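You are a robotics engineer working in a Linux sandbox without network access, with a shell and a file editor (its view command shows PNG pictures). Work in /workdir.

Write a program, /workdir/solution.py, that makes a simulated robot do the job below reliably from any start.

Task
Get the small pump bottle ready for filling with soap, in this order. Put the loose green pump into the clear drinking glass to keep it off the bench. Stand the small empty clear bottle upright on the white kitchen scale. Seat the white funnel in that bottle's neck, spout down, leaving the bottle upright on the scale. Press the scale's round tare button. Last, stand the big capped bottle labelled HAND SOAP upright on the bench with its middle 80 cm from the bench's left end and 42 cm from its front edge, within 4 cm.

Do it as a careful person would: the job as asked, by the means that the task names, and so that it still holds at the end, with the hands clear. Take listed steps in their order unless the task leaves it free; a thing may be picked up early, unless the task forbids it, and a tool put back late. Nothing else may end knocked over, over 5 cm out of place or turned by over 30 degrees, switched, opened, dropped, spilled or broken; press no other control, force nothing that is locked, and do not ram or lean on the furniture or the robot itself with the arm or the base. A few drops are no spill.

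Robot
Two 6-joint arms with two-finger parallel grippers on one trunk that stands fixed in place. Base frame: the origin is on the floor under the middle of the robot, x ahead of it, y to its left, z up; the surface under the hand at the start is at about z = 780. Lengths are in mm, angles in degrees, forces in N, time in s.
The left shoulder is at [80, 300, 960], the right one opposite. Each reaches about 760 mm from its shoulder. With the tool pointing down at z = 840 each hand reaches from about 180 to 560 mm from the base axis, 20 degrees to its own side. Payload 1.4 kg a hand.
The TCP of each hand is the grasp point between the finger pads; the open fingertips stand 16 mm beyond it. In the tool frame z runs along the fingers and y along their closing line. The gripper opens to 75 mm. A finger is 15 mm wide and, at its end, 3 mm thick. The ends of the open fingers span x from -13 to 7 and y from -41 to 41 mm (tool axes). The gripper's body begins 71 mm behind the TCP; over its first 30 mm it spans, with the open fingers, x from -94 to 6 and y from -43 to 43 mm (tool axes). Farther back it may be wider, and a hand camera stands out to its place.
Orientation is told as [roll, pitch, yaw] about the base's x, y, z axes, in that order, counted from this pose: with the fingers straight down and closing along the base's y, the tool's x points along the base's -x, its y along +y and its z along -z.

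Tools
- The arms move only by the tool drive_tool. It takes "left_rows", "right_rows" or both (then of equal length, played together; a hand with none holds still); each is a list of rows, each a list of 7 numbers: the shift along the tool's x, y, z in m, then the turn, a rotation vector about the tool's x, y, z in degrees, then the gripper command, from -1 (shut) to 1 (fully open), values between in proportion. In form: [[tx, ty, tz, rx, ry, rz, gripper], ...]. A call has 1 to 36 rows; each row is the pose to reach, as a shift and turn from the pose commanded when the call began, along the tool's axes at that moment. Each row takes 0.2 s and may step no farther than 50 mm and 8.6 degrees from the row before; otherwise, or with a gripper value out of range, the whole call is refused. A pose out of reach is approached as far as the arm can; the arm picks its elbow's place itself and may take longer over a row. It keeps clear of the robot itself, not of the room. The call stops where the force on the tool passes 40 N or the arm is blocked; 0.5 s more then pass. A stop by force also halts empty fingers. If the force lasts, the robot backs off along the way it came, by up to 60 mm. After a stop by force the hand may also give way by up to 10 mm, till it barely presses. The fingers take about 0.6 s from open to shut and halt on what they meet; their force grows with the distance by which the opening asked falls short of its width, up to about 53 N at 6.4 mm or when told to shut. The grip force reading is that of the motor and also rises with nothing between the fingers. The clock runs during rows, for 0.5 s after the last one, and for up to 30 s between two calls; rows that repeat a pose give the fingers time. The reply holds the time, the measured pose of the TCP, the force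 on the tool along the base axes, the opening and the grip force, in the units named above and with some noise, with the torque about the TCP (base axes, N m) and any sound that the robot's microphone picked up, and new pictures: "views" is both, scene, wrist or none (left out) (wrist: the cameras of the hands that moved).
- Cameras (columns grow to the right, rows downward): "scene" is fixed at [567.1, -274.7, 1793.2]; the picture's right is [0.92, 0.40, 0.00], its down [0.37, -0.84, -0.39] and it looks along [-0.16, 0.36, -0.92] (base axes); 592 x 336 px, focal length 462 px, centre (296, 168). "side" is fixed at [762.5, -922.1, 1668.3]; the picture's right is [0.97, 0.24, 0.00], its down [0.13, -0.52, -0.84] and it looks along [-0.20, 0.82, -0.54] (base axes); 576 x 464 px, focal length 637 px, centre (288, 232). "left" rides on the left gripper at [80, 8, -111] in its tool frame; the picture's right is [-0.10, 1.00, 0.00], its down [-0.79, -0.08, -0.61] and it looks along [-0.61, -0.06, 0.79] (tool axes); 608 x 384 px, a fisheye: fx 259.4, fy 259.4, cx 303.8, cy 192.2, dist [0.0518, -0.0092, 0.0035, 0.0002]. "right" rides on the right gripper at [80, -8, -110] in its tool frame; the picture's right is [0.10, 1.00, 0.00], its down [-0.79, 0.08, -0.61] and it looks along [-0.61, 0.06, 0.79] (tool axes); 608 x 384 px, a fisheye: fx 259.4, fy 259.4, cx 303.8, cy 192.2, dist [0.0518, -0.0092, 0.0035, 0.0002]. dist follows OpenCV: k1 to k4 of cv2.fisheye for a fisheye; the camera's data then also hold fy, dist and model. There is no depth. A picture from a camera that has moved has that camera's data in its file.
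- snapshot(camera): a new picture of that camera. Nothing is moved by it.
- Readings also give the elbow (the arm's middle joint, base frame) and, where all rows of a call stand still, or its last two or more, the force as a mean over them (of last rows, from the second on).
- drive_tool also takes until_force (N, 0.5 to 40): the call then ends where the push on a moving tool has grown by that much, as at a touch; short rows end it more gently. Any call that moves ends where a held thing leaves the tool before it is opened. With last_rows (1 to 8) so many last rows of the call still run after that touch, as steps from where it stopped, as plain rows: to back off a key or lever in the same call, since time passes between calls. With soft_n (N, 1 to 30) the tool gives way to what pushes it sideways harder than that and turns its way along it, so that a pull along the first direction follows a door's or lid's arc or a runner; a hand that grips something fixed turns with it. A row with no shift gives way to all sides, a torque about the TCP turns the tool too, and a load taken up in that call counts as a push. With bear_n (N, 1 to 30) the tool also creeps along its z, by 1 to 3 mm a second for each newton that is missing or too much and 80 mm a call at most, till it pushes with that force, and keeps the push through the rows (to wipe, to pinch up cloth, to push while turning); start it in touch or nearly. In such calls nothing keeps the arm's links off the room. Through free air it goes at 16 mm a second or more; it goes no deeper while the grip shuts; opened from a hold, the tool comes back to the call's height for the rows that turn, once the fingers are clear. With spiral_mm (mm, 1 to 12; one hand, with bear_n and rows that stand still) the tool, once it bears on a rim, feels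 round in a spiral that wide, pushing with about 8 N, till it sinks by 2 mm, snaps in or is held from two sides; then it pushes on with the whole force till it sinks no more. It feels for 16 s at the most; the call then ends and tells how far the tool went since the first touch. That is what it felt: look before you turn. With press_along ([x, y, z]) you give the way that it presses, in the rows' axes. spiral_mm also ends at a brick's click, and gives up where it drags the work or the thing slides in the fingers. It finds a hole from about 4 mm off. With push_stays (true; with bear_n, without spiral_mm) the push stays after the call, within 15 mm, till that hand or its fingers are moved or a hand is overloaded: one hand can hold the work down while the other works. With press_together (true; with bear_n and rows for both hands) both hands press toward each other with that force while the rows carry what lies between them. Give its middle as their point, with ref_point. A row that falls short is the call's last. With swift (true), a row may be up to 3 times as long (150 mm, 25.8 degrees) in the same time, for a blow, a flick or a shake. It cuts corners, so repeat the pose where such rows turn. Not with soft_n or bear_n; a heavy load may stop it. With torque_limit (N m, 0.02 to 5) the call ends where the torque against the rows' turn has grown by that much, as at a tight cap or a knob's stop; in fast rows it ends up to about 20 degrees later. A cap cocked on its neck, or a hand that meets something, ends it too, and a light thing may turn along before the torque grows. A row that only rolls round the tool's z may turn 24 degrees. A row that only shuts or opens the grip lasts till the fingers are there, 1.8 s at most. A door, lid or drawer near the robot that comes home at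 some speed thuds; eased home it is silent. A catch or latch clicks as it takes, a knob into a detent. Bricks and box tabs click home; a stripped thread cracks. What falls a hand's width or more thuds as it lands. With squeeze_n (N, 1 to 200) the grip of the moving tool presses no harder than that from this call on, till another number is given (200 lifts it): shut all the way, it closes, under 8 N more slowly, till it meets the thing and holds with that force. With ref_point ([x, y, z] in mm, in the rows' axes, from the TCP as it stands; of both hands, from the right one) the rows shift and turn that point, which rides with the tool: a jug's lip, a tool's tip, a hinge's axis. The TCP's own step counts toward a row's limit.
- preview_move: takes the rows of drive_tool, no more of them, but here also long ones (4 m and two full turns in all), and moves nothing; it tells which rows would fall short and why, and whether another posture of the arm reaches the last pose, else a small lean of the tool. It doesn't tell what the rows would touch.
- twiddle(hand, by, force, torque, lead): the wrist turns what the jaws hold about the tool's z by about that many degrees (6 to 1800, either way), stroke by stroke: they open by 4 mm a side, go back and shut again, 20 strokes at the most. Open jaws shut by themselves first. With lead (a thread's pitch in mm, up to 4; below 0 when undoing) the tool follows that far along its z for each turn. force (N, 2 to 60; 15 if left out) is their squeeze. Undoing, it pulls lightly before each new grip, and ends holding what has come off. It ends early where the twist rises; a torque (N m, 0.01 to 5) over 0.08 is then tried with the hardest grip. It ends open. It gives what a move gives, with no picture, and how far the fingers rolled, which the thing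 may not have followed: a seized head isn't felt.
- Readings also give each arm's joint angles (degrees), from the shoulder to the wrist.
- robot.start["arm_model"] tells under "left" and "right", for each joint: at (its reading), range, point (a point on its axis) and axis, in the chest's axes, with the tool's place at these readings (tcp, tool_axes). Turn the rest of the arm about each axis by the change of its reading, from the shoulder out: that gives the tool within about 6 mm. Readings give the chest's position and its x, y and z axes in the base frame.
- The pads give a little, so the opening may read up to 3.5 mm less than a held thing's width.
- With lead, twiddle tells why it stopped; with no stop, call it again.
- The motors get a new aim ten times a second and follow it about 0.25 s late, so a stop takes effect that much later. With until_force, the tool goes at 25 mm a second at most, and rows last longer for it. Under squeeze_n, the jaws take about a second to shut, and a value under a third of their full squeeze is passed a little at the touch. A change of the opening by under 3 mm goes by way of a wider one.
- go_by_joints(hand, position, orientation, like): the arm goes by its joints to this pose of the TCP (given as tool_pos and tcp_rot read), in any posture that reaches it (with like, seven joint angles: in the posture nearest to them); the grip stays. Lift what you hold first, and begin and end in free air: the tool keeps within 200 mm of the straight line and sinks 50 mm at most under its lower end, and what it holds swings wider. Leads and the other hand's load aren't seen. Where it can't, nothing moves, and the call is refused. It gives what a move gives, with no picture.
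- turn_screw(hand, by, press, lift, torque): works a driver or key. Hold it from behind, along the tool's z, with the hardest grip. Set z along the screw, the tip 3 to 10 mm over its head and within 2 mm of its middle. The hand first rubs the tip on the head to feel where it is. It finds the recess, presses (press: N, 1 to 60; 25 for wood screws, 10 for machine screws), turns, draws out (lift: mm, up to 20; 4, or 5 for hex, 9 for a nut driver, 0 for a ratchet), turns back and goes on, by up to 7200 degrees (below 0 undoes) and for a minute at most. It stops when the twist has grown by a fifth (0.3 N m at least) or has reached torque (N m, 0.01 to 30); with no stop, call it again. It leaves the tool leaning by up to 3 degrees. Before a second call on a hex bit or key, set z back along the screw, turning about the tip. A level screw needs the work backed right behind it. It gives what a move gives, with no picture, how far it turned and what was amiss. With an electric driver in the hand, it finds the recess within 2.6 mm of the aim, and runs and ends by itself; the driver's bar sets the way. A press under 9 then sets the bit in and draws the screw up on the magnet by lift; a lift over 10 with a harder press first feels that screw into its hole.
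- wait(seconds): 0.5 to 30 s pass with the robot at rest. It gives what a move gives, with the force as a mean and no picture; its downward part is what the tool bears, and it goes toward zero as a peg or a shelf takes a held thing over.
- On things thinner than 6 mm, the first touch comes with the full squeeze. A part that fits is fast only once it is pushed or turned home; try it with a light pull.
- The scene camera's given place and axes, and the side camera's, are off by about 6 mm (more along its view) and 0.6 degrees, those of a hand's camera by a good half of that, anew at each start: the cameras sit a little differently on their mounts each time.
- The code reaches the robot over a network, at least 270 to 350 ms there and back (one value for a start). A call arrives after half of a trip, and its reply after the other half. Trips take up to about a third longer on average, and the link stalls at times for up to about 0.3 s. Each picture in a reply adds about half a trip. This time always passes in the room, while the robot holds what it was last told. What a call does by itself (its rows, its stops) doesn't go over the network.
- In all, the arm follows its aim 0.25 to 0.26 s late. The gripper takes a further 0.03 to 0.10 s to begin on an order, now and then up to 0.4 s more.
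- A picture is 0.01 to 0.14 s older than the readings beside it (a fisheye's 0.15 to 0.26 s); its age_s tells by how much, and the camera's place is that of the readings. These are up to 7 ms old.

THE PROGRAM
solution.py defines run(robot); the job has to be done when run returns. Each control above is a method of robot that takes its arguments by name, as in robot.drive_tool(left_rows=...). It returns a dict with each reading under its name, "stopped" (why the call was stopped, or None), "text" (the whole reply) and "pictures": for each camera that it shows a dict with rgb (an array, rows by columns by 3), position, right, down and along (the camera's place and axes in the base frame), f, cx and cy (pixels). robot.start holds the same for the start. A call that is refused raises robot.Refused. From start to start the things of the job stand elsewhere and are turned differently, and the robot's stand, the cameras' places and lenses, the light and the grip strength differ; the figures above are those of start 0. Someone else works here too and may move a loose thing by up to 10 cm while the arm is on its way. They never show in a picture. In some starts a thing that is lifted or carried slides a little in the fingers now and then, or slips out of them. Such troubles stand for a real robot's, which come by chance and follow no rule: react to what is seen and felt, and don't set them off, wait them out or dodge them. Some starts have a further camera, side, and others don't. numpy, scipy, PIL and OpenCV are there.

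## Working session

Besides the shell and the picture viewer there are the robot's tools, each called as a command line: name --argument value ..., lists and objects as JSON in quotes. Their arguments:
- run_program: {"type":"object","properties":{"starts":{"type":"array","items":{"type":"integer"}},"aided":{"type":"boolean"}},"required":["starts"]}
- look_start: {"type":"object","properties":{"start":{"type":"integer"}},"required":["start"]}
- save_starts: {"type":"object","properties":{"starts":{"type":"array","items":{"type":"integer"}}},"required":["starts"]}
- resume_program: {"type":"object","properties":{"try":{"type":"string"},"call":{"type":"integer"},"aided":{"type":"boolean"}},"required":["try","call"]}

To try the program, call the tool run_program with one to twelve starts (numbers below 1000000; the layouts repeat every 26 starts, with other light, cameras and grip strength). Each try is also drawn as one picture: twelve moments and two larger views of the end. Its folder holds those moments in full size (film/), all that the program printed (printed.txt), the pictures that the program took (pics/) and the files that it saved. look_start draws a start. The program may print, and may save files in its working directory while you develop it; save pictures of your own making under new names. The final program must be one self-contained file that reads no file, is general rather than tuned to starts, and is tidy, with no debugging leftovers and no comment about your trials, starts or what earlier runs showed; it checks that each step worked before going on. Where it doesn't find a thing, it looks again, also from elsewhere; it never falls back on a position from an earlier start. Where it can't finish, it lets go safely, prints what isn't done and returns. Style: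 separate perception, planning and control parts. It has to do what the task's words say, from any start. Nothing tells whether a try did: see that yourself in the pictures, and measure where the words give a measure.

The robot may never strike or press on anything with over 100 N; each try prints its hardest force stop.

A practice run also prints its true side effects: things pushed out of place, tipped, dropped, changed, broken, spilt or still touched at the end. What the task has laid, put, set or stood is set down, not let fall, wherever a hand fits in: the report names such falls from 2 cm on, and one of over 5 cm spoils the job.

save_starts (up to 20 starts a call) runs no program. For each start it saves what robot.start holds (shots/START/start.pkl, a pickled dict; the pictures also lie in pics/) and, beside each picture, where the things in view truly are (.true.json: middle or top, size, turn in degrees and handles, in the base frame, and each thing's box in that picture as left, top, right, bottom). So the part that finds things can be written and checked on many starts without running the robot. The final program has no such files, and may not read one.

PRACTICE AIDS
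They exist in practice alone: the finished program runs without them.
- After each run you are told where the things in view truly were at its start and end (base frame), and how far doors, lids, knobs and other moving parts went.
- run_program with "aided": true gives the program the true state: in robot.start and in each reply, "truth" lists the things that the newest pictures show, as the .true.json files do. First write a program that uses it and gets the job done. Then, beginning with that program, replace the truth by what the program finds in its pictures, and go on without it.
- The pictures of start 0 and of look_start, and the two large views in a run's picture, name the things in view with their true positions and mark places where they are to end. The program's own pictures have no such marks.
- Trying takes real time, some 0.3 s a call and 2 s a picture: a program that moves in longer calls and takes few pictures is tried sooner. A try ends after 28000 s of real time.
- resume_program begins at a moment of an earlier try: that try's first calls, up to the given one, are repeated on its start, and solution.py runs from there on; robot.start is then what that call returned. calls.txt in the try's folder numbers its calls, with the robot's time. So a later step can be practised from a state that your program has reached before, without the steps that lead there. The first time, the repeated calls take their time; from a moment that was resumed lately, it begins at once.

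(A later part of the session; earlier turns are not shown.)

```bash
cd /workdir; cat src/f_planning.py
```

```text
# ======================================================================================
# Planning
# ======================================================================================

STAND = Shape([Block((-100, -448, 800), (158, 448, 852)), Block((-70, -45, 852), (30, 45, 1600))])
HOVER = 75.0
SAFE_HEIGHT = BENCH_HEIGHT + SOAP_TOP + 15
OPENINGS = {"pump": 50.0, "bottle": FULL_OPENING, "funnel": FULL_OPENING, "soap": FULL_OPENING}
BASES = {"pump": "glass", "bottle": "scale", "funnel": "bottle"}
SOAP_FROM_LEFT, SOAP_FROM_FRONT = 800.0, 420.0
FUNNEL_DEPTH = 35.0
FINGER_CORNER = np.array([6.0, 0.0, FINGER_TIP])

# The heights over its rest at which a thing is halted and looked at, each with the sideways miss
# allowed there. At the last it is let go.
DESCENTS = {
    "pump": ((GLASS_TOP - GLASS_FLOOR + 20, 8), (45, 14), (1, 16)),
    "bottle": ((16, 10), (-3, 14)),
    "funnel": ((FUNNEL_DEPTH + 20, 6), (FUNNEL_DEPTH + 8, 1.5), (FUNNEL_DEPTH - 9, 5), (1, 7)),
    "soap": ((25, 14), (-4, 18)),
    "aside": ((20, 16), (-3, 20)),
}


@dataclass(frozen=True)
class Hold:
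    """Where along its axis a thing is gripped, how far beyond the grasp point, and the opening that it leaves."""
    height: float
    depth: float
    widths: tuple
    cost: float = 0.0


STANDING_HOLDS = {
    "bottle": [Hold(72, 0, (33, 52)), Hold(86, 6, (33, 52), 2.5)],
    "funnel": [Hold(70, 2, (58, 67)), Hold(70, 10, (58, 67), 4)],
    "soap": [Hold(169, 5, (27, 35)), Hold(169, 10, (27, 35), 4)],
}
LYING_HOLDS = {
    "pump": [Hold(0, 0, (23, 32))],
    "bottle": [Hold(72, 0, (33, 52)), Hold(25, 6, (33, 52), 3), Hold(120, 6, (19, 29), 3)],
    "funnel": [Hold(69, 2, (58, 67)), Hold(65, 9, (58, 67), 3), Hold(24, 6, (7, 16), 4)],
    "soap": [Hold(105, 0, (61, 69)), Hold(65, 6, (61, 69), 3)],
}
RAKED_AT = {"funnel": (62,), "bottle": (15, 122)}
ROLLS = (0, 90, -90)


@dataclass
class Option:
    """A tool pose for one hand, with the pose of the thing that it holds, and how it holds it."""
    cost: float
    hand: str
    tool: np.ndarray
    thing: np.ndarray = None
    hold: Hold = None


def cheapest(options, extra_cost, leeway=0.0):
    """The option that costs least, to within the leeway, once its dearly reckoned extra cost is added."""
    best = Option(np.inf, None, None)
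    for option in sorted(options, key=lambda option: option.cost):
        if option.cost + leeway >= best.cost:
            break
        option.cost += extra_cost(option)
        best = min(best, option, key=lambda option: option.cost)
    return best if best.hand else None


def holding(rest, grip):
    """The tool pose that has a held thing at a rest, spun about its axis to have the fingers close along y."""
    return rest @ turn((90 - bearing(grip[1, :3])) * Z) @ inverse(grip)


class Planner:
    """Chooses hands, poses and routes that are within reach and clear of everything."""

    JOINT_MARGIN = 3.0

    def __init__(self, world):
        self.world = world

    # ---- reach and room

    def straight_on(self, hand, point):
        return bearing(point - self.world.chains[hand].base)

    def posture(self, hand, tool):
        """The joint angles for a tool pose. Where a joint would end, the turn gives way, and the place
        of the grasp point, or of a held thing's foot, is kept."""
        world, chain, held = self.world, self.world.chains[hand], self.world.held(hand)
        wanted = world.angles_for(hand, tool)
        point = place(world.grip(held), SHAPES[held].foot()) if held else 0 * Z
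        low, high = Chain.LOW + self.JOINT_MARGIN, Chain.HIGH - self.JOINT_MARGIN
        angles = np.clip(wanted, low, high)
        for _ in range(4 * (angles != wanted).any()):
            levers = chain.levers(angles, point) * ((low < angles) & (angles < high))
            miss = place(tool - world.tool(hand, angles), point)
            angles = np.clip(angles + levers.T @ np.linalg.solve(levers @ levers.T + 2 * np.eye(3), miss), low, high)
        return angles

    def line(self, hand, last, first=None):
        first = self.world.tool(hand) if first is None else first
        return [self.posture(hand, pose) for pose in straight(first, last)]

    def gaps(self, hand, angles, opening=None, ignore=()):
        """The gaps from the arm, and from what it holds, to each obstacle."""
        world, held = self.world, self.world.held(hand)
        bodies = {"arm": np.vstack(world.pieces(hand, angles, opening))}
        if held:
            bodies["load"] = place(world.tool(hand, angles) @ world.grip(held), SHAPES[held].surface())
        other_arm = None if self.is_parked(OTHER[hand]) else cKDTree(np.vstack(world.pieces(OTHER[hand])))
        gaps = {}
        for body, points in bodies.items():
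            points = points[length(points - world.chains[hand].base) > 170]
            gaps[body, "stand"] = STAND.distance(points).min()
            gaps[body, "bench"] = points[:, 2].min() - BENCH_HEIGHT
            gaps[body, "clutter"] = world.clutter.gap(points)
            if other_arm is not None:
                gaps[body, "other arm"] = other_arm.query(points)[0].min() - 50
            for name, thing in world.things.items():
                if thing.shape.solids and name != held and name not in ignore:
                    local = place(inverse(world.pose(name)), points)
                    distances = length(local)
                    gaps[body, name] = thing.shape.distance(local[distances < distances.min() + 160]).min()
        return gaps

    def strain(self, hand, tools, opening=None, target=None, ignore=()):
        """The cost of taking tool poses: grows near joint ends and obstacles, infinite if impossible."""
        postures, slack = [], np.inf
        for tool in tools:
            postures.append(self.world.angles_for(hand, tool))
            slack = min(slack, self.world.chains[hand].slack(postures[-1]))
            if slack < self.JOINT_MARGIN:
                return np.inf
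        costs = {}
        for angles in postures:
            for (body, obstacle), gap in self.gaps(hand, angles, opening, ignore).items():
                if body == "load":
                    continue
                if obstacle == "clutter":
                    cost = 8.0 * (gap < 0)
                elif obstacle in (target, "bench"):
                    cost = np.inf if gap < 0 else 0
                else:
                    cost = np.inf if gap < 2 else 8 * max(0, 1 - gap / 35) ** 2
                costs[obstacle] = max(cost, costs.get(obstacle, 0))
        return sum(costs.values()) + 4 * max(0, 1 - slack / 20) ** 2

    def route(self, hand, start, goal):
        """Joint angles that lead from start to goal, as low as is clear; a held thing goes in straight lines."""
        world = self.world
        first, last = world.tool(hand, start), world.tool(hand, goal)
        ends = [(pose[:3, 3], self.gaps(hand, angles)) for pose, angles in ((first, start), (last, goal))]
        low, high = sorted((first[2, 3], last[2, 3]))
        routes = []
        for level in [low] + [high + extra for extra in (0, 30, 60, 100, 150, 200, 260)]:
            up, over = (raised(pose, max(0, level - pose[2, 3])) for pose in (first, last))
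            path = self.line(hand, up, first)
            if world.held(hand):
                path += self.line(hand, over, up)
            else:
                path += list(spaced(path[-1], self.posture(hand, over), 4))
            path += self.line(hand, last, over)
            lack = 0.0
            for angles in path:
                position = world.tool(hand, angles)[:3, 3]
                for key, gap in self.gaps(hand, angles).items():
                    wanted = 12 if key in (("load", "bench"), ("load", "scale")) else 30
                    wanted = min([wanted] + [gaps[key] - 2 + 0.2 * length(position - end) for end, gaps in ends])
                    lack = max(lack, min(wanted - gap, 5) if key[1] == "clutter" else wanted - gap)
            routes.append((lack, level, path))
            if lack == 0:
                break
        return min(routes, key=lambda route: route[:2])[2]

    @staticmethod
    def parked(hand):
        return np.array([85.0 if hand == "left" else -85.0, -35.0, 105.0, 70.0, 0.0, 0.0])

    def is_parked(self, hand):
        return abs(self.world.angles[hand] - self.parked(hand)).max() < 5

    # ---- looking

    def view(self, point, distance, swing=0.0, hands=HANDS, best_tilt=20):
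        """A pose from which a hand's camera sees a point past the fingers, swung round it if it can be."""
        options = []
        for hand, extra, tilt, scale in itertools.product(hands, range(-90, 91, 15), range(0, 71, 10),
                                                          (0.8, 1, 1.25, 1.6, 2)):
            sight = CAMERA_PLACE + scale * distance * unit(np.array([-0.27, 0, 1]))
            tool = shift(point) @ pointing(self.straight_on(hand, point) + swing + extra, tilt) @ shift(-sight)
            low = max(0, SAFE_HEIGHT - tool[2, 3])
            options.append(Option((abs(extra) + abs(tilt - best_tilt) + low) / 25 + 3 * abs(np.log(scale)), hand, tool))
        return cheapest(options, lambda option: self.strain(option.hand, [option.tool, raised(option.tool, -25)]))

    # ---- grasping

    def grasps(self, name, pose):
        """The tool poses that would hold a thing across its axis and keep the fingers off the ground."""
        standing = name in STANDING_HOLDS and lean(pose) < 20
        fingers = np.vstack(hand_pieces("right", OPENINGS[name])[:2])
        if standing:
            ways = list(itertools.product(range(10, 106, 5), range(-90, 91, 15), [1]))
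        else:
            ways = [(tilt, extra, side) for tilt in (0, 10, 20, 30, 40, 45, 50, 55, 60, 65) for side in (1, -1)
                    for extra in range(-180, 180, 15 if tilt > 25 else 30 if tilt else 360) if tilt < 45 or abs(extra) < 80]
        options = []
        for hold, hand in itertools.product((STANDING_HOLDS if standing else LYING_HOLDS)[name], HANDS):
            point = place(pose, hold.height * Z)
            ground = self.world.grounded(point)[2]
            for tilt, extra, side in ways:
                ahead = pointing(self.straight_on(hand, point) + extra, tilt)[:3, 2]
                closing = side * unit(np.cross(pose[:3, 2], ahead))
                tool = shift(point)
                tool[:3, :3] = np.c_[np.cross(closing, ahead), closing, ahead]
                tool = tool @ shift(3 * X)
                back = max(hold.depth, (ground + 4 - place(tool, fingers)[:, 2].min()) / max(-ahead[2], 0.1))
                cost = abs(extra) / 60 + abs(tilt - 35) / 20 if standing else tilt / 40 + 6 * abs(closing[2])
                if back < 11:
                    options.append(Option(cost + hold.cost, hand, backed(tool, back), pose, hold))
        return options

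    def best_grasp(self, name, pose, onward, known, leeway=0.0):
        """The best grasp of a thing at a pose for which onward finds a way to set it down."""
        def cost(option):
            grip = inverse(option.tool) @ pose
            key = (option.hand, option.hold, round(np.degrees(np.arctan2(-grip[0, 2], -grip[2, 2])) / 5))
            if not known.get(key, True):
                return np.inf
            strain = self.strain(option.hand, [option.tool, backed(option.tool, HOVER), raised(option.tool, 20)],
                                 OPENINGS[name], name)
            if strain < np.inf and key not in known:
                known[key] = onward(name, option.hand, grip)
            return strain + known[key].cost if known.get(key) else np.inf

        with self.world.trial():
            self.world.put(name, pose, [0] * 6)
            return cheapest(self.grasps(name, pose), cost, leeway)

    def grasp(self, name):
        """The best grasp from which the thing can be set down where it belongs."""
        return self.best_grasp(name, self.world.pose(name), self.release, {})

    def relay(self, name):
        """A grasp, and a place to lay the thing down from which it can be taken to where it belongs."""
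        releases, second_grasps = {}, {}

        def then(rest):
            if rest.tobytes() not in second_grasps and len(second_grasps) < 60:
                second_grasps[rest.tobytes()] = self.best_grasp(name, rest, self.release, releases, 1.5)
            return second_grasps[rest.tobytes()].cost if second_grasps.get(rest.tobytes()) else np.inf

        def lay_down(name, hand, grip):
            return self.aside(name, hand, grip, then, 4.0)

        grasp = self.best_grasp(name, self.world.pose(name), lay_down, {}, 6.0)
        return grasp and (grasp, lay_down(name, grasp.hand, inverse(grasp.tool) @ grasp.thing))

    def adjusted(self, name, grasp):
        """A grasp's tool pose, shifted and turned along with the thing as it is now known."""
        pose = self.world.pose(name)
        point = place(inverse(grasp.thing), grasp.tool[:3, 3]) * Z
        twist = np.degrees(np.cross(grasp.thing[:3, 2], pose[:3, 2])) * Z
        return shift(place(pose, point)) @ turn(twist) @ shift(-place(grasp.thing, point)) @ grasp.tool

    def rake(self, name):
        """The best pose that has the shut fingertips just beyond a lying thing, to draw it nearer."""
        world, pose = self.world, self.world.pose(name)
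        options = []
        for hand, height in itertools.product(HANDS, RAKED_AT[name] if lean(pose) > 20 else ()):
            point = place(pose, height * Z)
            heading = self.straight_on(hand, point)
            for beyond, above, tilt, roll in itertools.product(range(10, 61, 5), (-6, -3, 0, 5, 10, 15, 20, 25, 30), range(20, 76, 5), ROLLS):
                tool = shift(point) @ turn(heading * Z) @ shift((beyond, 0, above)) @ pointing(0, tilt) @ turn(roll * Z)
                options.append(Option(tilt / 20 + above / 5, hand, backed(tool, FINGER_TIP)))
        return cheapest(options, lambda option: self.strain(
            option.hand, [raised(option.tool, -3), raised(option.tool, 60)], 0.0, name))

    # ---- setting down

    def goal(self, name):
        """The place where a thing's foot belongs."""
        world = self.world
        if name == "soap":
            front = world.pose("front")
            left_end = place(inverse(front), world.position("end"))[1]
            return place(front, (SOAP_FROM_FRONT, left_end - SOAP_FROM_LEFT, 0))
        return world.position(BASES[name], {"pump": GLASS_FLOOR * Z, "bottle": PAN,
                                            "funnel": (BOTTLE_TOP - FUNNEL_DEPTH) * Z}[name])

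    def in_glass(self, heading, slant):
        """The pose of the pump with its tube's tip in the glass and its head leaning toward a heading."""
        return (shift(self.goal("pump")) @ turn(heading * Z) @ shift(-0.87 * slant * X) @ turn(slant * Y)
                @ shift(-PUMP_TIP * Z))

    def seats(self, name):
        """The poses that a thing may have when it rests in the thing that it belongs in."""
        if name == "pump" and "glass" in self.world.things:
            return [self.in_glass(heading, 37) @ turn(spin * Z) for heading in range(0, 360, 20) for spin in range(0, 360, 60)]
        return [shift(self.goal(name))] if name == "funnel" and "bottle" in self.world.things else []

    def release(self, name, hand, grip):
        """The best tool pose that has a thing, held so, where it belongs."""
        goal, button = self.goal(name), self.world.position("scale", BUTTON)
        straight_on = self.straight_on(hand, goal)
        options = []
        for extra in range(-135, 136, 15):
            if name == "pump":
                rests = [(3 - abs(slant) / 10, self.in_glass(straight_on + extra, slant)) for slant in range(-30, 31, 10)]
                rests = [(cost + max(0, 2 - length(rest[:2, 3] - button[:2]) / 70), rest) for cost, rest in rests]
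            else:
                rests = [(way / 8, shift(goal) @ turn(straight_on * Z) @ shift(-way * X) @ turn(extra * Z))
                         for way in {"bottle": (0, 15, 30), "funnel": (0,), "soap": (0, 8, 16)}[name]]
            options += [Option(cost + abs(extra) / 60, hand, holding(rest, grip), rest) for cost, rest in rests]
        return cheapest(options, lambda option: self.strain(
            hand, [option.tool, raised(option.tool, DESCENTS[name][0][0]), backed(option.tool, HOVER)],
            OPENINGS[name], "glass" if name == "pump" else None, [name]))

    def aside(self, name, hand, grip, then=lambda rest: 0, leeway=0.5):
        """The best tool pose that has a thing, held so, resting on a free part of the bench."""
        world, shape = self.world, SHAPES[name]
        spots = lattice(spaced(200, 700, 50), spaced(-500, 500, 50), [BENCH_HEIGHT])
        tilts = {"pump": {87: 0}, "funnel": {67: 0}}.get(name, {0: 0, 90: 2}) | {45: 15, 20: 20}
        attitudes = [(abs(tilt), shape.resting(turn(tilt * Y))) for tilt in {*tilts, *np.negative(list(tilts))}]
        here, options = world.middle(name), []
        for spot in spots[world.depth(spots) > 90]:
            room = min(thing.shape.distance(place(inverse(world.pose(other)), spot + 15 * Z))
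                       for other, thing in world.things.items() if thing.shape.solids and other != name)
            if room < 85 or world.clutter.gap(spot + disc(60, 5)) < 0:
                continue
            cost = length(spot - here) / 300 + abs(length(spot - world.chains[hand].base) - 430) / 60
            for extra, (tilt, attitude) in itertools.product(range(-120, 121, 30), attitudes):
                rest = shift(spot) @ turn((self.straight_on(hand, spot) + extra) * Z) @ attitude
                options.append(Option(cost + tilts[tilt], hand, holding(rest, grip), rest))

        def extra_cost(option):
            strain = self.strain(hand, [option.tool, raised(option.tool, 25), backed(option.tool, HOVER)],
                                 OPENINGS[name], None, [name])
            return strain + then(option.thing) if strain < 3 else np.inf

        return cheapest(options, extra_cost, leeway)

    def press(self):
        """The best pose that has the corner of the shut fingers on the tare button."""
        button = self.world.position("scale", BUTTON)
        options = [Option(abs(extra) / 60 + abs(tilt - 30) / 20, hand,
                          shift(button) @ pointing(self.straight_on(hand, button) + extra, tilt) @ shift(-FINGER_CORNER))
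                   for hand in HANDS for extra in range(-135, 136, 15) for tilt in range(15, 51, 5)]
        return cheapest(options, lambda option: self.strain(
            option.hand, [option.tool, raised(option.tool, 50)], 0.0, "scale"))


class Descent:
    """The way of a held thing down to a rest; a rest that is for good moves along with the goal."""

    def __init__(self, planner, name, rest, for_good):
        self.planner, self.world, self.name = planner, planner.world, name
        self.first_rest, self.first_goal = rest, planner.goal(name) if for_good else None
        self.bases = [BASES[name]] if for_good and name in BASES else []
        self.stages = DESCENTS[name if for_good else "aside"]
        self.top = self.stages[0][0]

    def rest(self):
        return shift(0 if self.first_goal is None else self.planner.goal(self.name) - self.first_goal) @ self.first_rest

    def tool(self, height):
        return raised(holding(self.rest(), self.world.grip(self.name)), height)

    def miss(self):
        """Where the thing's foot is, counted from where it is to rest."""
        return place(self.world.pose(self.name) - self.rest(), SHAPES[self.name].foot())

    def slant(self):
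        return lean(inverse(self.rest()) @ self.world.pose(self.name))
```

```bash
cd /workdir; cat src/g_control.py; cat src/d_perception.py
```

```text
# ======================================================================================
# Control
# ======================================================================================


class Trouble(Exception):
    """Something did not work out."""


@dataclass
class Leg:
    """Joint angles to go along by about step mm a row, and the weight in N that is borne at their end."""
    path: list
    step: float
    load: float = None
    least_rows: int = 0


class Arm:
    """Drives one arm along joint paths, leading its soft joints by what friction and load hold back."""

    FRICTION = np.array([0.2, 0.3, 0.18, 0.3, 0.33, 0.22])
    FRICTION_PER_BURDEN = np.array([0.0, 0.2, 0.23, 0.35, 0.0, 0.0])
    SAG = np.array([0.0, -0.09, -0.13, 0.08, 0.0, 0.0])
    GIVE_PER_NM = np.array([0.0, 0.72, 0.72, 5.7, 5.7, 5.7])
    TAKE_UP = 0.3
    ROWS_PER_CALL = 36

    def __init__(self, robot, world, hand):
        self.robot, self.world, self.hand, self.chain = robot, world, hand, world.chains[hand]
        self.commanded = self.chain.tool(world.angles[hand])
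        self.opening, self.load, self.reply = FULL_OPENING, 0.0, robot.start

    def send(self, poses, **options):
        """Commands one row for each pose."""
        for first in range(0, len(poses), self.ROWS_PER_CALL):
            part = poses[first:first + self.ROWS_PER_CALL]
            rows = [np.r_[as_six(inverse(self.commanded) @ pose) / np.repeat((1000, 1), 3),
                          2 * self.opening / FULL_OPENING - 1].tolist() for pose in part]
            try:
                self.reply = self.robot.drive_tool(**{self.hand + "_rows": rows}, **options)
            except self.robot.Refused as refusal:
                raise Trouble(f"a move was refused: {refusal}") from refusal
            self.world.read(self.reply)
            self.commanded = part[-1]
            if reason := self.reply["stopped"]:
                self.commanded, self.load = self.chain.tool(self.world.angles[self.hand]), 0.0
                raise Trouble(reason)

    def follow(self, *legs):
        """Goes along legs without a halt, and ends at rest."""
        angles, poses = self.world.angles[self.hand], [self.commanded]
        lead = self.chain.solve(self.commanded) - angles - self.load * self.lift_lead(angles)
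        for leg in legs:
            load = self.load if leg.load is None else leg.load
            rows = self.paced(np.vstack([angles, *leg.path]), leg)
            for row, borne in zip(rows, np.linspace(self.load, load, len(rows) + 1)[1:]):
                friction = self.FRICTION + self.FRICTION_PER_BURDEN * abs(Chain.burdens(row))
                sliding = self.SAG + np.sign(row - angles) * friction
                lead = sliding + (lead - sliding) * np.exp(-abs(row - angles) / self.TAKE_UP)
                led = np.clip(row + lead + borne * self.lift_lead(row), Chain.LOW, Chain.HIGH)
                poses += self.small_steps(poses[-1], self.chain.tool(led))
                angles = row
            self.load = load
        self.send(poses[1:] + poses[-1:])

    def paced(self, path, leg):
        """The joint angles of each row along a path, easing in and out."""
        tools = [self.chain.tool(angles) for angles in path]
        changes = np.array([as_six(inverse(a) @ b) for a, b in itertools.pairwise(tools)])
        travel = np.r_[0, np.cumsum(np.maximum(length(changes[:, :3]), 5.5 * length(changes[:, 3:])))]
        count = max(int(travel[-1] / leg.step) + 3, leg.least_rows)
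        paces = np.minimum(3, np.minimum(np.arange(count), np.arange(count)[::-1]) + 1)
        marks = travel[-1] * np.cumsum(paces) / paces.sum()
        return np.stack([np.interp(marks, travel, column) for column in path.T], axis=1)

    @staticmethod
    def small_steps(first, last):
        change = as_six(inverse(first) @ last)
        count = int(max(length(change[:3]) / 48, length(change[3:]) / 8.2)) + 1
        return [first @ nudge(change * share) for share in np.linspace(0, 1, count + 1)[1:]]

    def lift_lead(self, angles):
        """The lead of the joints that bears one newton at the tool."""
        return self.GIVE_PER_NM * np.degrees(self.chain.levers(angles)[2]) / 1000

    def resettle(self, wanted):
        """Corrects what is taken for the commanded pose if the free arm stands far off the wanted angles."""
        angles = self.world.angles[self.hand]
        miss = as_six(inverse(self.chain.tool(wanted)) @ self.chain.tool(angles))
        if length(miss[:3]) > 9 or length(miss[3:]) > 3:
            self.commanded = self.chain.tool(self.chain.solve(self.commanded) + angles - wanted)

    def grip(self, opening, squeeze=200):
        self.opening = opening
        self.send([self.commanded] * 2, squeeze_n=squeeze)


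class Pilot:
    """Takes the hands along planned ways; a hand that is not needed is parked beside the robot."""

    def __init__(self, robot, world, planner):
        self.world, self.planner = world, planner
        self.arms = {hand: Arm(robot, world, hand) for hand in HANDS}
        self.last_out = None

    def travel(self, hand, angles):
        """Goes to joint angles by a route clear of everything."""
        path = self.planner.route(hand, self.world.angles[hand], angles)
        self.arms[hand].follow(Leg(path, 18 if self.world.held(hand) else 40))
        self.arms[hand].resettle(angles)

    def park(self, *hands):
        for hand in sorted(hands, key=lambda hand: hand != self.last_out):
            if not self.planner.is_parked(hand):
                self.travel(hand, self.planner.parked(hand))

    def go(self, hand, tool):
        """Brings a hand out to a pose; the other one makes room unless it holds something."""
        if not self.world.held(OTHER[hand]):
            self.park(OTHER[hand])
        self.last_out = hand
        self.travel(hand, self.planner.posture(hand, tool))

    def move(self, hand, tool, step=10, within=np.inf, load=None):
        """Goes straight to a pose, and makes up for what it misses by more than the given distance."""
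        self.arms[hand].follow(Leg(self.planner.line(hand, tool), step, load))
        tool = self.world.tool(hand, self.planner.posture(hand, tool))
        for _ in range(4):
            now = self.world.tool(hand)
            if not within < length((tool - now)[:3, 3] * (1, 1, 0.5)) < 12:
                break
            change = as_six(inverse(now) @ tool) * np.repeat((1, 0.25), 3)
            self.arms[hand].follow(Leg(self.planner.line(hand, now @ nudge(change)), step))

    def heave(self, hand, tool, lift, weight):
        """Lifts, carries and lowers a heavy thing in one go: an arm that halts under it counts as blocked."""
        planner, over = self.planner, raised(tool, lift)
        up = planner.line(hand, raised(self.world.tool(hand), lift))
        across = planner.route(hand, up[-1], planner.posture(hand, over))
        self.arms[hand].follow(Leg(up, 40, weight, 9), Leg(across, 40, weight, 15),
                               Leg(planner.line(hand, tool, over), 40, 0.0, 11))

    def rise(self, hand):
        """Lifts the hand straight up, till all of it is higher than the things of the job."""
        tool = self.world.tool(hand)
        lowest = place(tool, np.vstack([FINGER, CAMERA_PIECES[-1][1]]))[:, 2].min()
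        if lowest < SAFE_HEIGHT:
            self.move(hand, raised(tool, SAFE_HEIGHT + 10 - lowest), 20)
# ======================================================================================
# Perception
# ======================================================================================


def soft(response, half=0.04):
    """A response squeezed into 0 to 1."""
    response = np.maximum(response, 0)
    return response / (response + half)


class Picture:
    """One picture with its lens, and how strongly it shows each kind of edge."""

    def __init__(self, camera, data):
        self.camera = camera
        self.rgb = np.asarray(data["rgb"], np.float32)
        self.stated = shift(data["position"])
        self.stated[:3, :3] = Rotation.from_matrix(np.c_[data["right"], data["down"], data["along"]]).as_matrix()
        self.focal, self.centre = data["f"], np.array([data["cx"], data["cy"]]) - 0.5
        self.bend = np.r_[data["dist"][::-1], 1] if data.get("model") == "fisheye" else None
        red, green, blue = cv2.split(self.rgb)
        self.grey = (red + green + blue) / 3
        self.warmth = (red - (green + blue) / 2) / (self.grey + 12)
        self.greenness = (green - np.maximum(red, blue)) / (self.grey + 25)
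        local = cv2.GaussianBlur(self.grey, (0, 0), 3)
        level = cv2.blur(cv2.dilate(local, np.ones((9, 9))), (5, 5))[..., None] * 0.9 + 12
        first, second = ((0, 1), (1, 0)), ((0, 2), (1, 1), (2, 0))
        self.grey_slope = self.derivatives(self.grey, 0.8, first) / level
        self.grey_curve = self.derivatives(self.grey - local, 1.0, second) / level
        self.warm_slope = self.derivatives(self.warmth, 1.1, first)
        self.green_slope = self.derivatives(self.greenness, 0.9, first)
        rows, columns = np.indices(self.grey.shape)
        self.open = np.zeros(self.grey.shape, np.uint8)
        self.open[3:-3, 3:-3] = 1
        if self.bend is not None:
            self.open[np.hypot(columns - self.centre[0], rows - self.centre[1]) > 0.485 * columns.shape[1]] = 0

    @staticmethod
    def derivatives(image, blur, orders):
        return np.dstack([ndimage.gaussian_filter(image, blur, order) for order in orders])

    def project(self, points):
        """The pixels of points given in the camera's frame."""
        if self.bend is None:
            return self.centre + self.focal * points[..., :2] / np.maximum(points[..., 2:], 1)
        across = length(points[..., :2]) + 1e-9
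        angle = np.minimum(np.arctan2(across, points[..., 2]), 1.8)
        return self.centre + points[..., :2] * (self.focal * angle * np.polyval(self.bend, angle**2) / across)[..., None]

    @staticmethod
    def sample(image, pixels, how=cv2.INTER_CUBIC):
        count = pixels.size // 2
        grid = np.zeros((count // 256 + 1, 256, 2), np.float32)
        grid.reshape(-1, 2)[:count] = pixels.reshape(-1, 2)
        values = cv2.remap(image, grid, None, how).reshape((-1,) + image.shape[2:])
        return values[:count].reshape(pixels.shape[:-1] + image.shape[2:])

    def shows(self, pixels):
        return self.sample(self.open, pixels, cv2.INTER_NEAREST) > 0

    def cover(self, points, margin):
        """Rules out what lies behind a convex piece, given in the camera's frame."""
        points = points[points[:, 2] > 0]
        if len(points) > 2:
            hull = cv2.convexHull(self.project(points).round().astype(np.int32))
            cv2.fillConvexPoly(self.open, hull, 0)
            if margin:
                cv2.polylines(self.open, [hull], True, 0, 2 * margin)

    def response(self, cue, pixels, normals):
        """How much the picture looks like that cue at the pixels, going out along the normals."""
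        def slope(image):
            return (self.sample(image, pixels) * normals).sum(axis=-1)

        if cue in (DARK_LINE, LIGHT_LINE):
            across, down = normals[..., 0], normals[..., 1]
            weights = np.stack([across**2, 2 * across * down, down**2], axis=-1)
            return (self.sample(self.grey_curve, pixels) * weights).sum(axis=-1) * (2 if cue == DARK_LINE else -2)
        if cue == RIM:
            return np.maximum(self.response(LIGHT_LINE, pixels, normals), 0) + 0.7 * self.response(ANY_EDGE, pixels, normals)
        if cue == GREEN_EDGE:
            return -slope(self.green_slope)
        if cue == ANY_EDGE:
            return np.hypot(slope(self.grey_slope), 1.5 * slope(self.warm_slope))
        if cue == GREY_EDGE:
            return 0.6 * np.minimum(abs(slope(self.grey_slope)), 0.5) + 2.5 * slope(self.warm_slope)
        return slope(self.grey_slope) * (1 if cue == LIGHTER else -1)

    def responses(self, cues, pixels, normals):
        """Like response, with one cue for each row of pixels."""
        result = np.zeros(pixels.shape[:-1], np.float32)
        for cue in np.unique(cues):
            result[cues == cue] = self.response(cue, pixels[cues == cue], normals[cues == cue])
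        return result

    def trace(self, outline, pose):
        """The pixels and outward normals of an outline at a pose in the camera's frame."""
        pixels, along, outward = (self.project(place(pose, outline.points + 0.3 * way))
                                  for way in (0, outline.along, outline.outward))
        normals = unit((along - pixels)[:, ::-1] * (1, -1))
        return pixels, normals * np.sign(((outward - pixels) * normals).sum(axis=1))[:, None]


class Belief:
    """A joint normal estimate of named groups of small corrections."""

    def __init__(self):
        self.mean, self.covariance, self.slots = np.zeros(0), np.zeros((0, 0)), {}

    def __getitem__(self, name):
        return self.mean[self.slots[name]]

    def fade(self, name, keep, added):
        """Keeps that share of a group and adds doubt: a covariance, or standard deviations."""
        added = np.diag(np.square(added)) if np.ndim(added) == 1 else added
        if name not in self.slots:
            self.slots[name] = slice(len(self.mean), len(self.mean) + len(added))
            self.mean, self.covariance = np.pad(self.mean, (0, len(added))), np.pad(self.covariance, (0, len(added)))
        slot = self.slots[name]
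        scale = np.ones(len(self.mean))
        scale[slot] = keep
        self.mean = self.mean * scale
        self.covariance = self.covariance * np.outer(scale, scale)
        self.covariance[slot, slot] += added

    def root(self):
        values, vectors = np.linalg.eigh(self.covariance)
        return vectors * np.sqrt(np.maximum(values, 0))

    def sensitivity(self, pose_of, names):
        """How a pose moves with each correction: one 3 x 4 matrix each, to apply to world points."""
        result = np.zeros((len(self.mean), 3, 4))
        back = inverse(pose_of())
        for name in names:
            for index in range(self.slots[name].start, self.slots[name].stop):
                self.mean[index] += 1e-3
                result[index] = (pose_of() @ back - np.eye(4))[:3] * 1e3
                self.mean[index] -= 1e-3
        return result


@dataclass
class Thing:
    """A thing with its first guessed pose, in the world or in the tool's frame of a hand."""
    shape: Shape
    anchor: np.ndarray
    hand: str = None


class Clutter:
    """How high unknown things on the bench may reach, on a grid."""

    STEP, CORNER, CELLS = 15.0, np.array([-300.0, -1050.0]), (100, 140)

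    def __init__(self):
        self.heights = np.zeros(self.CELLS)

    def spots(self):
        return lattice(*(self.CORNER[axis] + self.STEP * np.arange(self.CELLS[axis]) for axis in (0, 1)), [BENCH_HEIGHT])

    def gap(self, points):
        cells = np.clip(np.rint((points[:, :2] - self.CORNER) / self.STEP).astype(int), 0, np.subtract(self.CELLS, 1))
< truncated lines 313-360 >
...s read so, or as they read now."""
        angles = self.angles[hand] if angles is None else angles
        links = self.base_error(hand) @ np.array(self.chains[hand].links(angles + self.joint_errors(hand, angles)))
        links[TOOL_LINK] = links[TOOL_LINK] @ shift(self.belief[hand, "tool"])
        return links

    def tool(self, hand, angles=None):
        return self.links(hand, angles)[TOOL_LINK]

    def angles_for(self, hand, pose):
        """What the joints read when the tool truly has that pose."""
        angles = self.chains[hand].solve(inverse(self.base_error(hand)) @ pose @ shift(-self.belief[hand, "tool"]))
        return angles - self.joint_errors(hand, angles - self.joint_errors(hand, angles))

    def camera(self, picture):
        pose = picture.stated @ nudge(self.belief[picture.camera])
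        if picture.camera in HANDS:
            hand = picture.camera
            return self.tool(hand) @ inverse(self.chains[hand].tool(self.angles[hand])) @ pose
        return pose

    def pose(self, name):
        thing = self.things[name]
        pose = thing.anchor @ nudge(self.belief[name])
        return self.tool(thing.hand) @ pose if thing.hand else pose

    def position(self, name, point=(0, 0, 0)):
        return place(self.pose(name), point)

    def grip(self, name):
        """A held thing's pose in the tool's frame."""
        return self.things[name].anchor @ nudge(self.belief[name])

    def held(self, hand):
        return next((name for name, thing in self.things.items() if thing.hand == hand), None)

    def put(self, name, pose, doubt, hand=None, shape=None):
        """Starts a thing afresh at a pose, free or in a hand."""
        self.things[name] = Thing(shape or SHAPES[name], inverse(self.tool(hand)) @ pose if hand else pose, hand)
        self.doubt(name, doubt, keep=0)

    def doubt(self, name, deviations, keep=1):
        """Adds doubt about a thing's shift and turn in the world's axes, or about the grasp point in the tool's."""
        thing = self.things[name]
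        effect = np.kron(np.eye(2), thing.anchor[:3, :3].T)
        if thing.hand:
            effect[:3, 3:] = thing.anchor[:3, :3].T @ np.radians(np.cross(np.eye(3), thing.anchor[:3, 3])).T
        self.belief.fade(name, keep, effect @ np.diag(np.square(deviations)) @ effect.T)

    def rest(self, name, pose, spread):
        """Starts a thing afresh where it stands or lies, its place known to about that spread."""
        if name == "pump" or lean(pose) > 20:
            self.put(name, pose, [spread, spread, 2, 4, 4, 8])
            self.belief.fade(name, 1, [0, 0, 0, 0, 0, 15])
        elif pose[2, 3] > BENCH_HEIGHT + 50:
            self.put(name, pose, [spread, spread, 2, 3, 3, 1])
        else:
            upright = shift(pose[:3, 3]) @ turn(bearing(pose[:3, 0]) * Z)
            self.put(name, upright, [spread, spread, 0.3, 0.1, 0.1, 30 if name == "bottle" else 2])

    def middle(self, name):
        return self.position(name, SHAPES[name].middle())

    def grounded(self, points):
        """The points of the bench, or of the scale, that lie under the given ones."""
        points = np.array(points, float)
        points[..., 2] = BENCH_HEIGHT
        if "scale" in self.things:
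            points[..., 2] += SCALE_TOP * (SHAPES["scale"].distance(place(inverse(self.pose("scale")), points)) < 3)
        return points

    def depth(self, points):
        """How far points lie behind the bench's front edge."""
        return place(inverse(self.pose("front")), points)[..., 0]

    @contextlib.contextmanager
    def trial(self):
        """Takes back, afterwards, all that was learnt within."""
        saved = copy.deepcopy(self.belief), dict(self.things)
        try:
            yield
        finally:
            self.belief, self.things = saved

    @staticmethod
    def arm_groups(hand):
        return [(hand, part) for part in ("base", "zero", "flex", "play", "tool")] if hand in HANDS else []

    def pieces(self, hand, angles=None, opening=None):
        """The convex pieces of an arm with its hand and camera, as point sets in the world."""
        links = self.links(hand, angles)
        fingers = hand_pieces(hand, self.opening[hand] if opening is None else opening)
        return [place(links[link], points)
                for link, points in CAMERA_PIECES + LINK_PIECES + [(TOOL_LINK, piece) for piece in fingers]]

    def mask_robot(self, picture):
        back = inverse(self.camera(picture))
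        for hand in HANDS:
            own = hand == picture.camera
            for piece in self.pieces(hand)[len(CAMERA_PIECES) if own else 0:]:
                picture.cover(place(back, piece), 3)


class Sighting:
    """One thing's outline as it should show in a picture, and the edges found across it."""

    STEP = 0.5

    def __init__(self, pixels, normals, cues, gains, noise, picture, now):
        self.pixels, self.normals, self.gains, self.noise, self.now = pixels, normals, gains, noise, now.copy()
        self.reach = float(np.clip(np.ceil(3.5 * length(gains).max()), 6, 50))
        self.offsets = np.arange(-self.reach, self.reach + 0.1, self.STEP)
        across = pixels[:, None] + normals[:, None] * self.offsets[:, None]
        self.profiles = picture.responses(cues, across, normals[:, None]) * picture.shows(across)
        self.rows = np.arange(len(pixels))
        self.share = min(1.0, 16 / len(pixels))
        self.match(now)

    def columns(self, offsets):
        return np.clip(np.rint((offsets + self.reach) / self.STEP).astype(int), 1, len(self.offsets) - 2)

    def expected(self, state):
        return self.gains @ (state - self.now)

    def match(self, state):
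        """Finds, for each point, the edge next to where the state puts it."""
        near = np.exp(-(self.offsets - self.expected(state)[:, None]) ** 2 / 8)
        column = self.columns(self.offsets[np.argmax(soft(self.profiles, 0.1) * near, axis=1)])
        for _ in range(3):
            before, peak, after = (self.profiles[self.rows, column + step] for step in (-1, 0, 1))
            top = np.clip((after - before) / np.maximum(4 * peak - 2 * before - 2 * after, 1e-6), -1, 1)
            self.found = self.offsets[column] + self.STEP * top
            column = self.columns(self.found)
        self.strength = soft(np.maximum(peak, 0) ** 2, 0.03**2)

    def agreement(self, state):
        """For each point, from 0 to 1, how well a clear edge lies where the state puts it."""
        return self.strength / (1 + ((self.found - self.expected(state)) / (2.5 * self.noise)) ** 2) ** 2

    def merit(self, blur):
        """The profiles' worth for a search that is still that many pixels coarse."""
        wide = ndimage.maximum_filter1d(soft(self.profiles, 0.06), 2 * int(blur / self.STEP / 2) + 1, axis=1)
        return ndimage.gaussian_filter1d(wide, blur / self.STEP / 2, axis=1)


class Tracker:
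    """Corrects the world so that the things' outlines fall on the edges in a picture.

    A state is a correction of the belief, in units of the belief's own doubt.
    """

    SEEN = 0.4

    def __init__(self, world):
        self.world = world
        self.random = np.random.default_rng(0)
        self.mounted, self.shown = set(), {}

    def prepare(self, camera, data):
        """A picture with the robot masked; a hand's camera is first aligned on its own fingers."""
        world, picture = self.world, Picture(camera, data)
        if camera in HANDS and camera not in self.mounted and world.opening[camera] > FULL_OPENING - 0.5:
            world.put("fingers", world.tool(camera), [0.2] * 6, camera, gripper_shape(camera))
            if self.observe(picture, ["fingers"]).get("fingers", 0) > 0.7:
                self.mounted.add(camera)
            del world.things["fingers"]
        world.mask_robot(picture)
        return picture

    def observe(self, picture, names=None, near=False):
        """Takes a picture in; tells, from 0 to 1, how well each thing in view was seen."""
        belief = self.world.belief
        mean, root = belief.mean.copy(), belief.root()
        state, spread = np.zeros(len(mean)), np.eye(len(mean))
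        support = {}
        for stage in ("fine", "fine") if near else ("all", "all", "each", "fine"):
            belief.mean = mean + root @ state
            sightings = self.sightings(picture, names or list(self.world.things), root, state)
            if not sightings:
                belief.mean = mean
                return {}
            if stage == "all":
                state = self.search(list(sightings.values()), state, spread)
                spread = 0.3 * spread
                continue
            if stage == "each":
                support = self.search_each(sightings, state)
            seen = [sighting for name, sighting in sightings.items() if near or support.get(name, 0) > self.SEEN]
            state, spread = self.fit(seen, state)
        belief.mean, belief.covariance = mean + root @ state, root @ spread @ root.T
        return {name: float(sighting.agreement(state).mean()) for name, sighting in sightings.items()}

    def unexplained(self, picture, name):
        """A copy of a picture without the edges that belong to known things other than this one."""
        picture = copy.copy(picture)
        back, edges = inverse(self.world.camera(picture)), np.zeros_like(picture.open)
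        for other, thing in self.world.things.items():
            if other != name:
                pose = back @ self.world.pose(other)
                outline = thing.shape.outline(inverse(pose)[:3, 3])
                strokes = outline.points[:, None] + outline.along[:, None] * np.array([[-1], [1]]) * (3 if thing.shape.solids else 8)
                cv2.polylines(edges, picture.project(place(pose, strokes)).round().astype(np.int32), False, 1, 5)
        picture.open = picture.open * (1 - edges)
        return picture

    def try_out(self, picture, name, pose, spread):
        """How well a picture bears out that a thing rests near a pose, and the pose that fits best."""
        with self.world.trial():
            self.world.rest(name, pose, spread)
            support = self.observe(picture, [name]).get(name, 0)
            return support * min(1, self.shown[name] / 0.4), self.world.pose(name)

    def sightings(self, picture, names, root, state):
        world = self.world
        camera = world.camera(picture)
        back, eye = inverse(camera), camera[:3, 3]
        camera_motion = world.belief.sensitivity(lambda: world.camera(picture),
                                                 [picture.camera] + world.arm_groups(picture.camera))
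        poses = {name: world.pose(name) for name in world.things}
        result = {}
        for name in names:
            thing, pose = world.things[name], poses[name]
            outline = thing.shape.outline(place(inverse(pose), eye))
            pixels, normals = picture.trace(outline, back @ pose)
            keep = np.unique(np.c_[pixels // 3, outline.cues], axis=0, return_index=True)[1]
            whole, keep = len(keep), keep[picture.shows(pixels[keep])]
            for other, other_pose in poses.items():
                into = inverse(other_pose)
                keep = keep[~world.things[other].shape.hides(place(into @ pose, outline.points[keep]), place(into, eye))]
            self.shown[name] = len(keep) / max(whole, 1)
            if len(keep) < 10:
                continue
            points, pixels, normals = place(pose, outline.points[keep]), pixels[keep], normals[keep]
            slopes = np.stack([((picture.project(place(back, points + 0.1 * axis)) - pixels) * normals).sum(axis=1) * 10
                               for axis in (X, Y, Z)], axis=1)
            motion = world.belief.sensitivity(lambda: world.pose(name), [name] + world.arm_groups(thing.hand))
            levers = slopes[:, :, None] * np.c_[points, np.ones(len(points))][:, None]
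            gains = levers.reshape(-1, 12) @ (motion - camera_motion).reshape(-1, 12).T @ root
            noise = np.hypot(0.45, 0.45 * length(slopes))
            result[name] = Sighting(pixels, normals, outline.cues[keep], gains, noise, picture, state)
        return result

    def search(self, sightings, centre, spread):
        """The state near centre that lays most of the outlines on edges, by narrowing random trials."""
        root = np.linalg.cholesky(spread + 1e-9 * np.eye(len(spread)))
        gains = np.vstack([sighting.gains for sighting in sightings]) @ root
        _, sizes, ways = np.linalg.svd(gains, full_matrices=False)
        ways = ways[:8] @ root.T
        extent = length(sizes) / np.sqrt(len(gains))
        middle, scatter = np.zeros(len(ways)), 2 * np.eye(len(ways))
        for blur in np.geomspace(np.clip(extent, 1.5, 12), 1.2, 8 if extent > 3 else 3):
            trials = self.random.multivariate_normal(middle, scatter, 1500 if extent > 3 else 300)
            scores = -0.3 * (trials**2).sum(axis=1)
            for sighting in sightings:
                offsets = sighting.expected(centre) + trials @ (sighting.gains @ ways.T).T
                scores += sighting.merit(blur)[sighting.rows, sighting.columns(offsets)].sum(axis=1)
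            best = trials[np.argsort(-scores)[:len(trials) // 15]]
            middle, scatter = best.mean(axis=0), 1.4 * np.cov(best.T)
        return centre + middle @ ways

    def search_each(self, sightings, state):
        """Seeks each thing within the doubt that the others leave; tells how well it is seen."""
        support = {name: sighting.agreement(state).mean() for name, sighting in sightings.items()}
        for name in sorted(sightings, key=support.get, reverse=True):
            sighting = sightings[name]
            others = [sightings[other] for other in sightings if other != name and support[other] > self.SEEN]
            fits = []
            for guess in (state, self.search([sighting], *self.fit(others, state))):
                sighting.match(guess)
                fitted = self.fit(others + [sighting], guess)[0]
                sighting.match(fitted)
                fits.append((sighting.agreement(fitted).mean(), fitted))
            support[name], fitted = max(fits, key=lambda fit: fit[0])
            sighting.match(fitted)
            if support[name] > self.SEEN:
                state[:] = fitted
        return support

    @staticmethod
    def fit(sightings, state):
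        """The robust least-squares state for the matched edges, and its covariance."""
        for _ in range(6):
            normal, pull = np.eye(len(state)), np.zeros(len(state))
            for sighting in sightings:
                weighted = sighting.gains.T * (sighting.share * sighting.agreement(state) / sighting.noise**2)
                normal += weighted @ sighting.gains
                pull += weighted @ (sighting.found + sighting.gains @ sighting.now)
            state = np.linalg.solve(normal, pull)
        return state, np.linalg.inv(normal)
```

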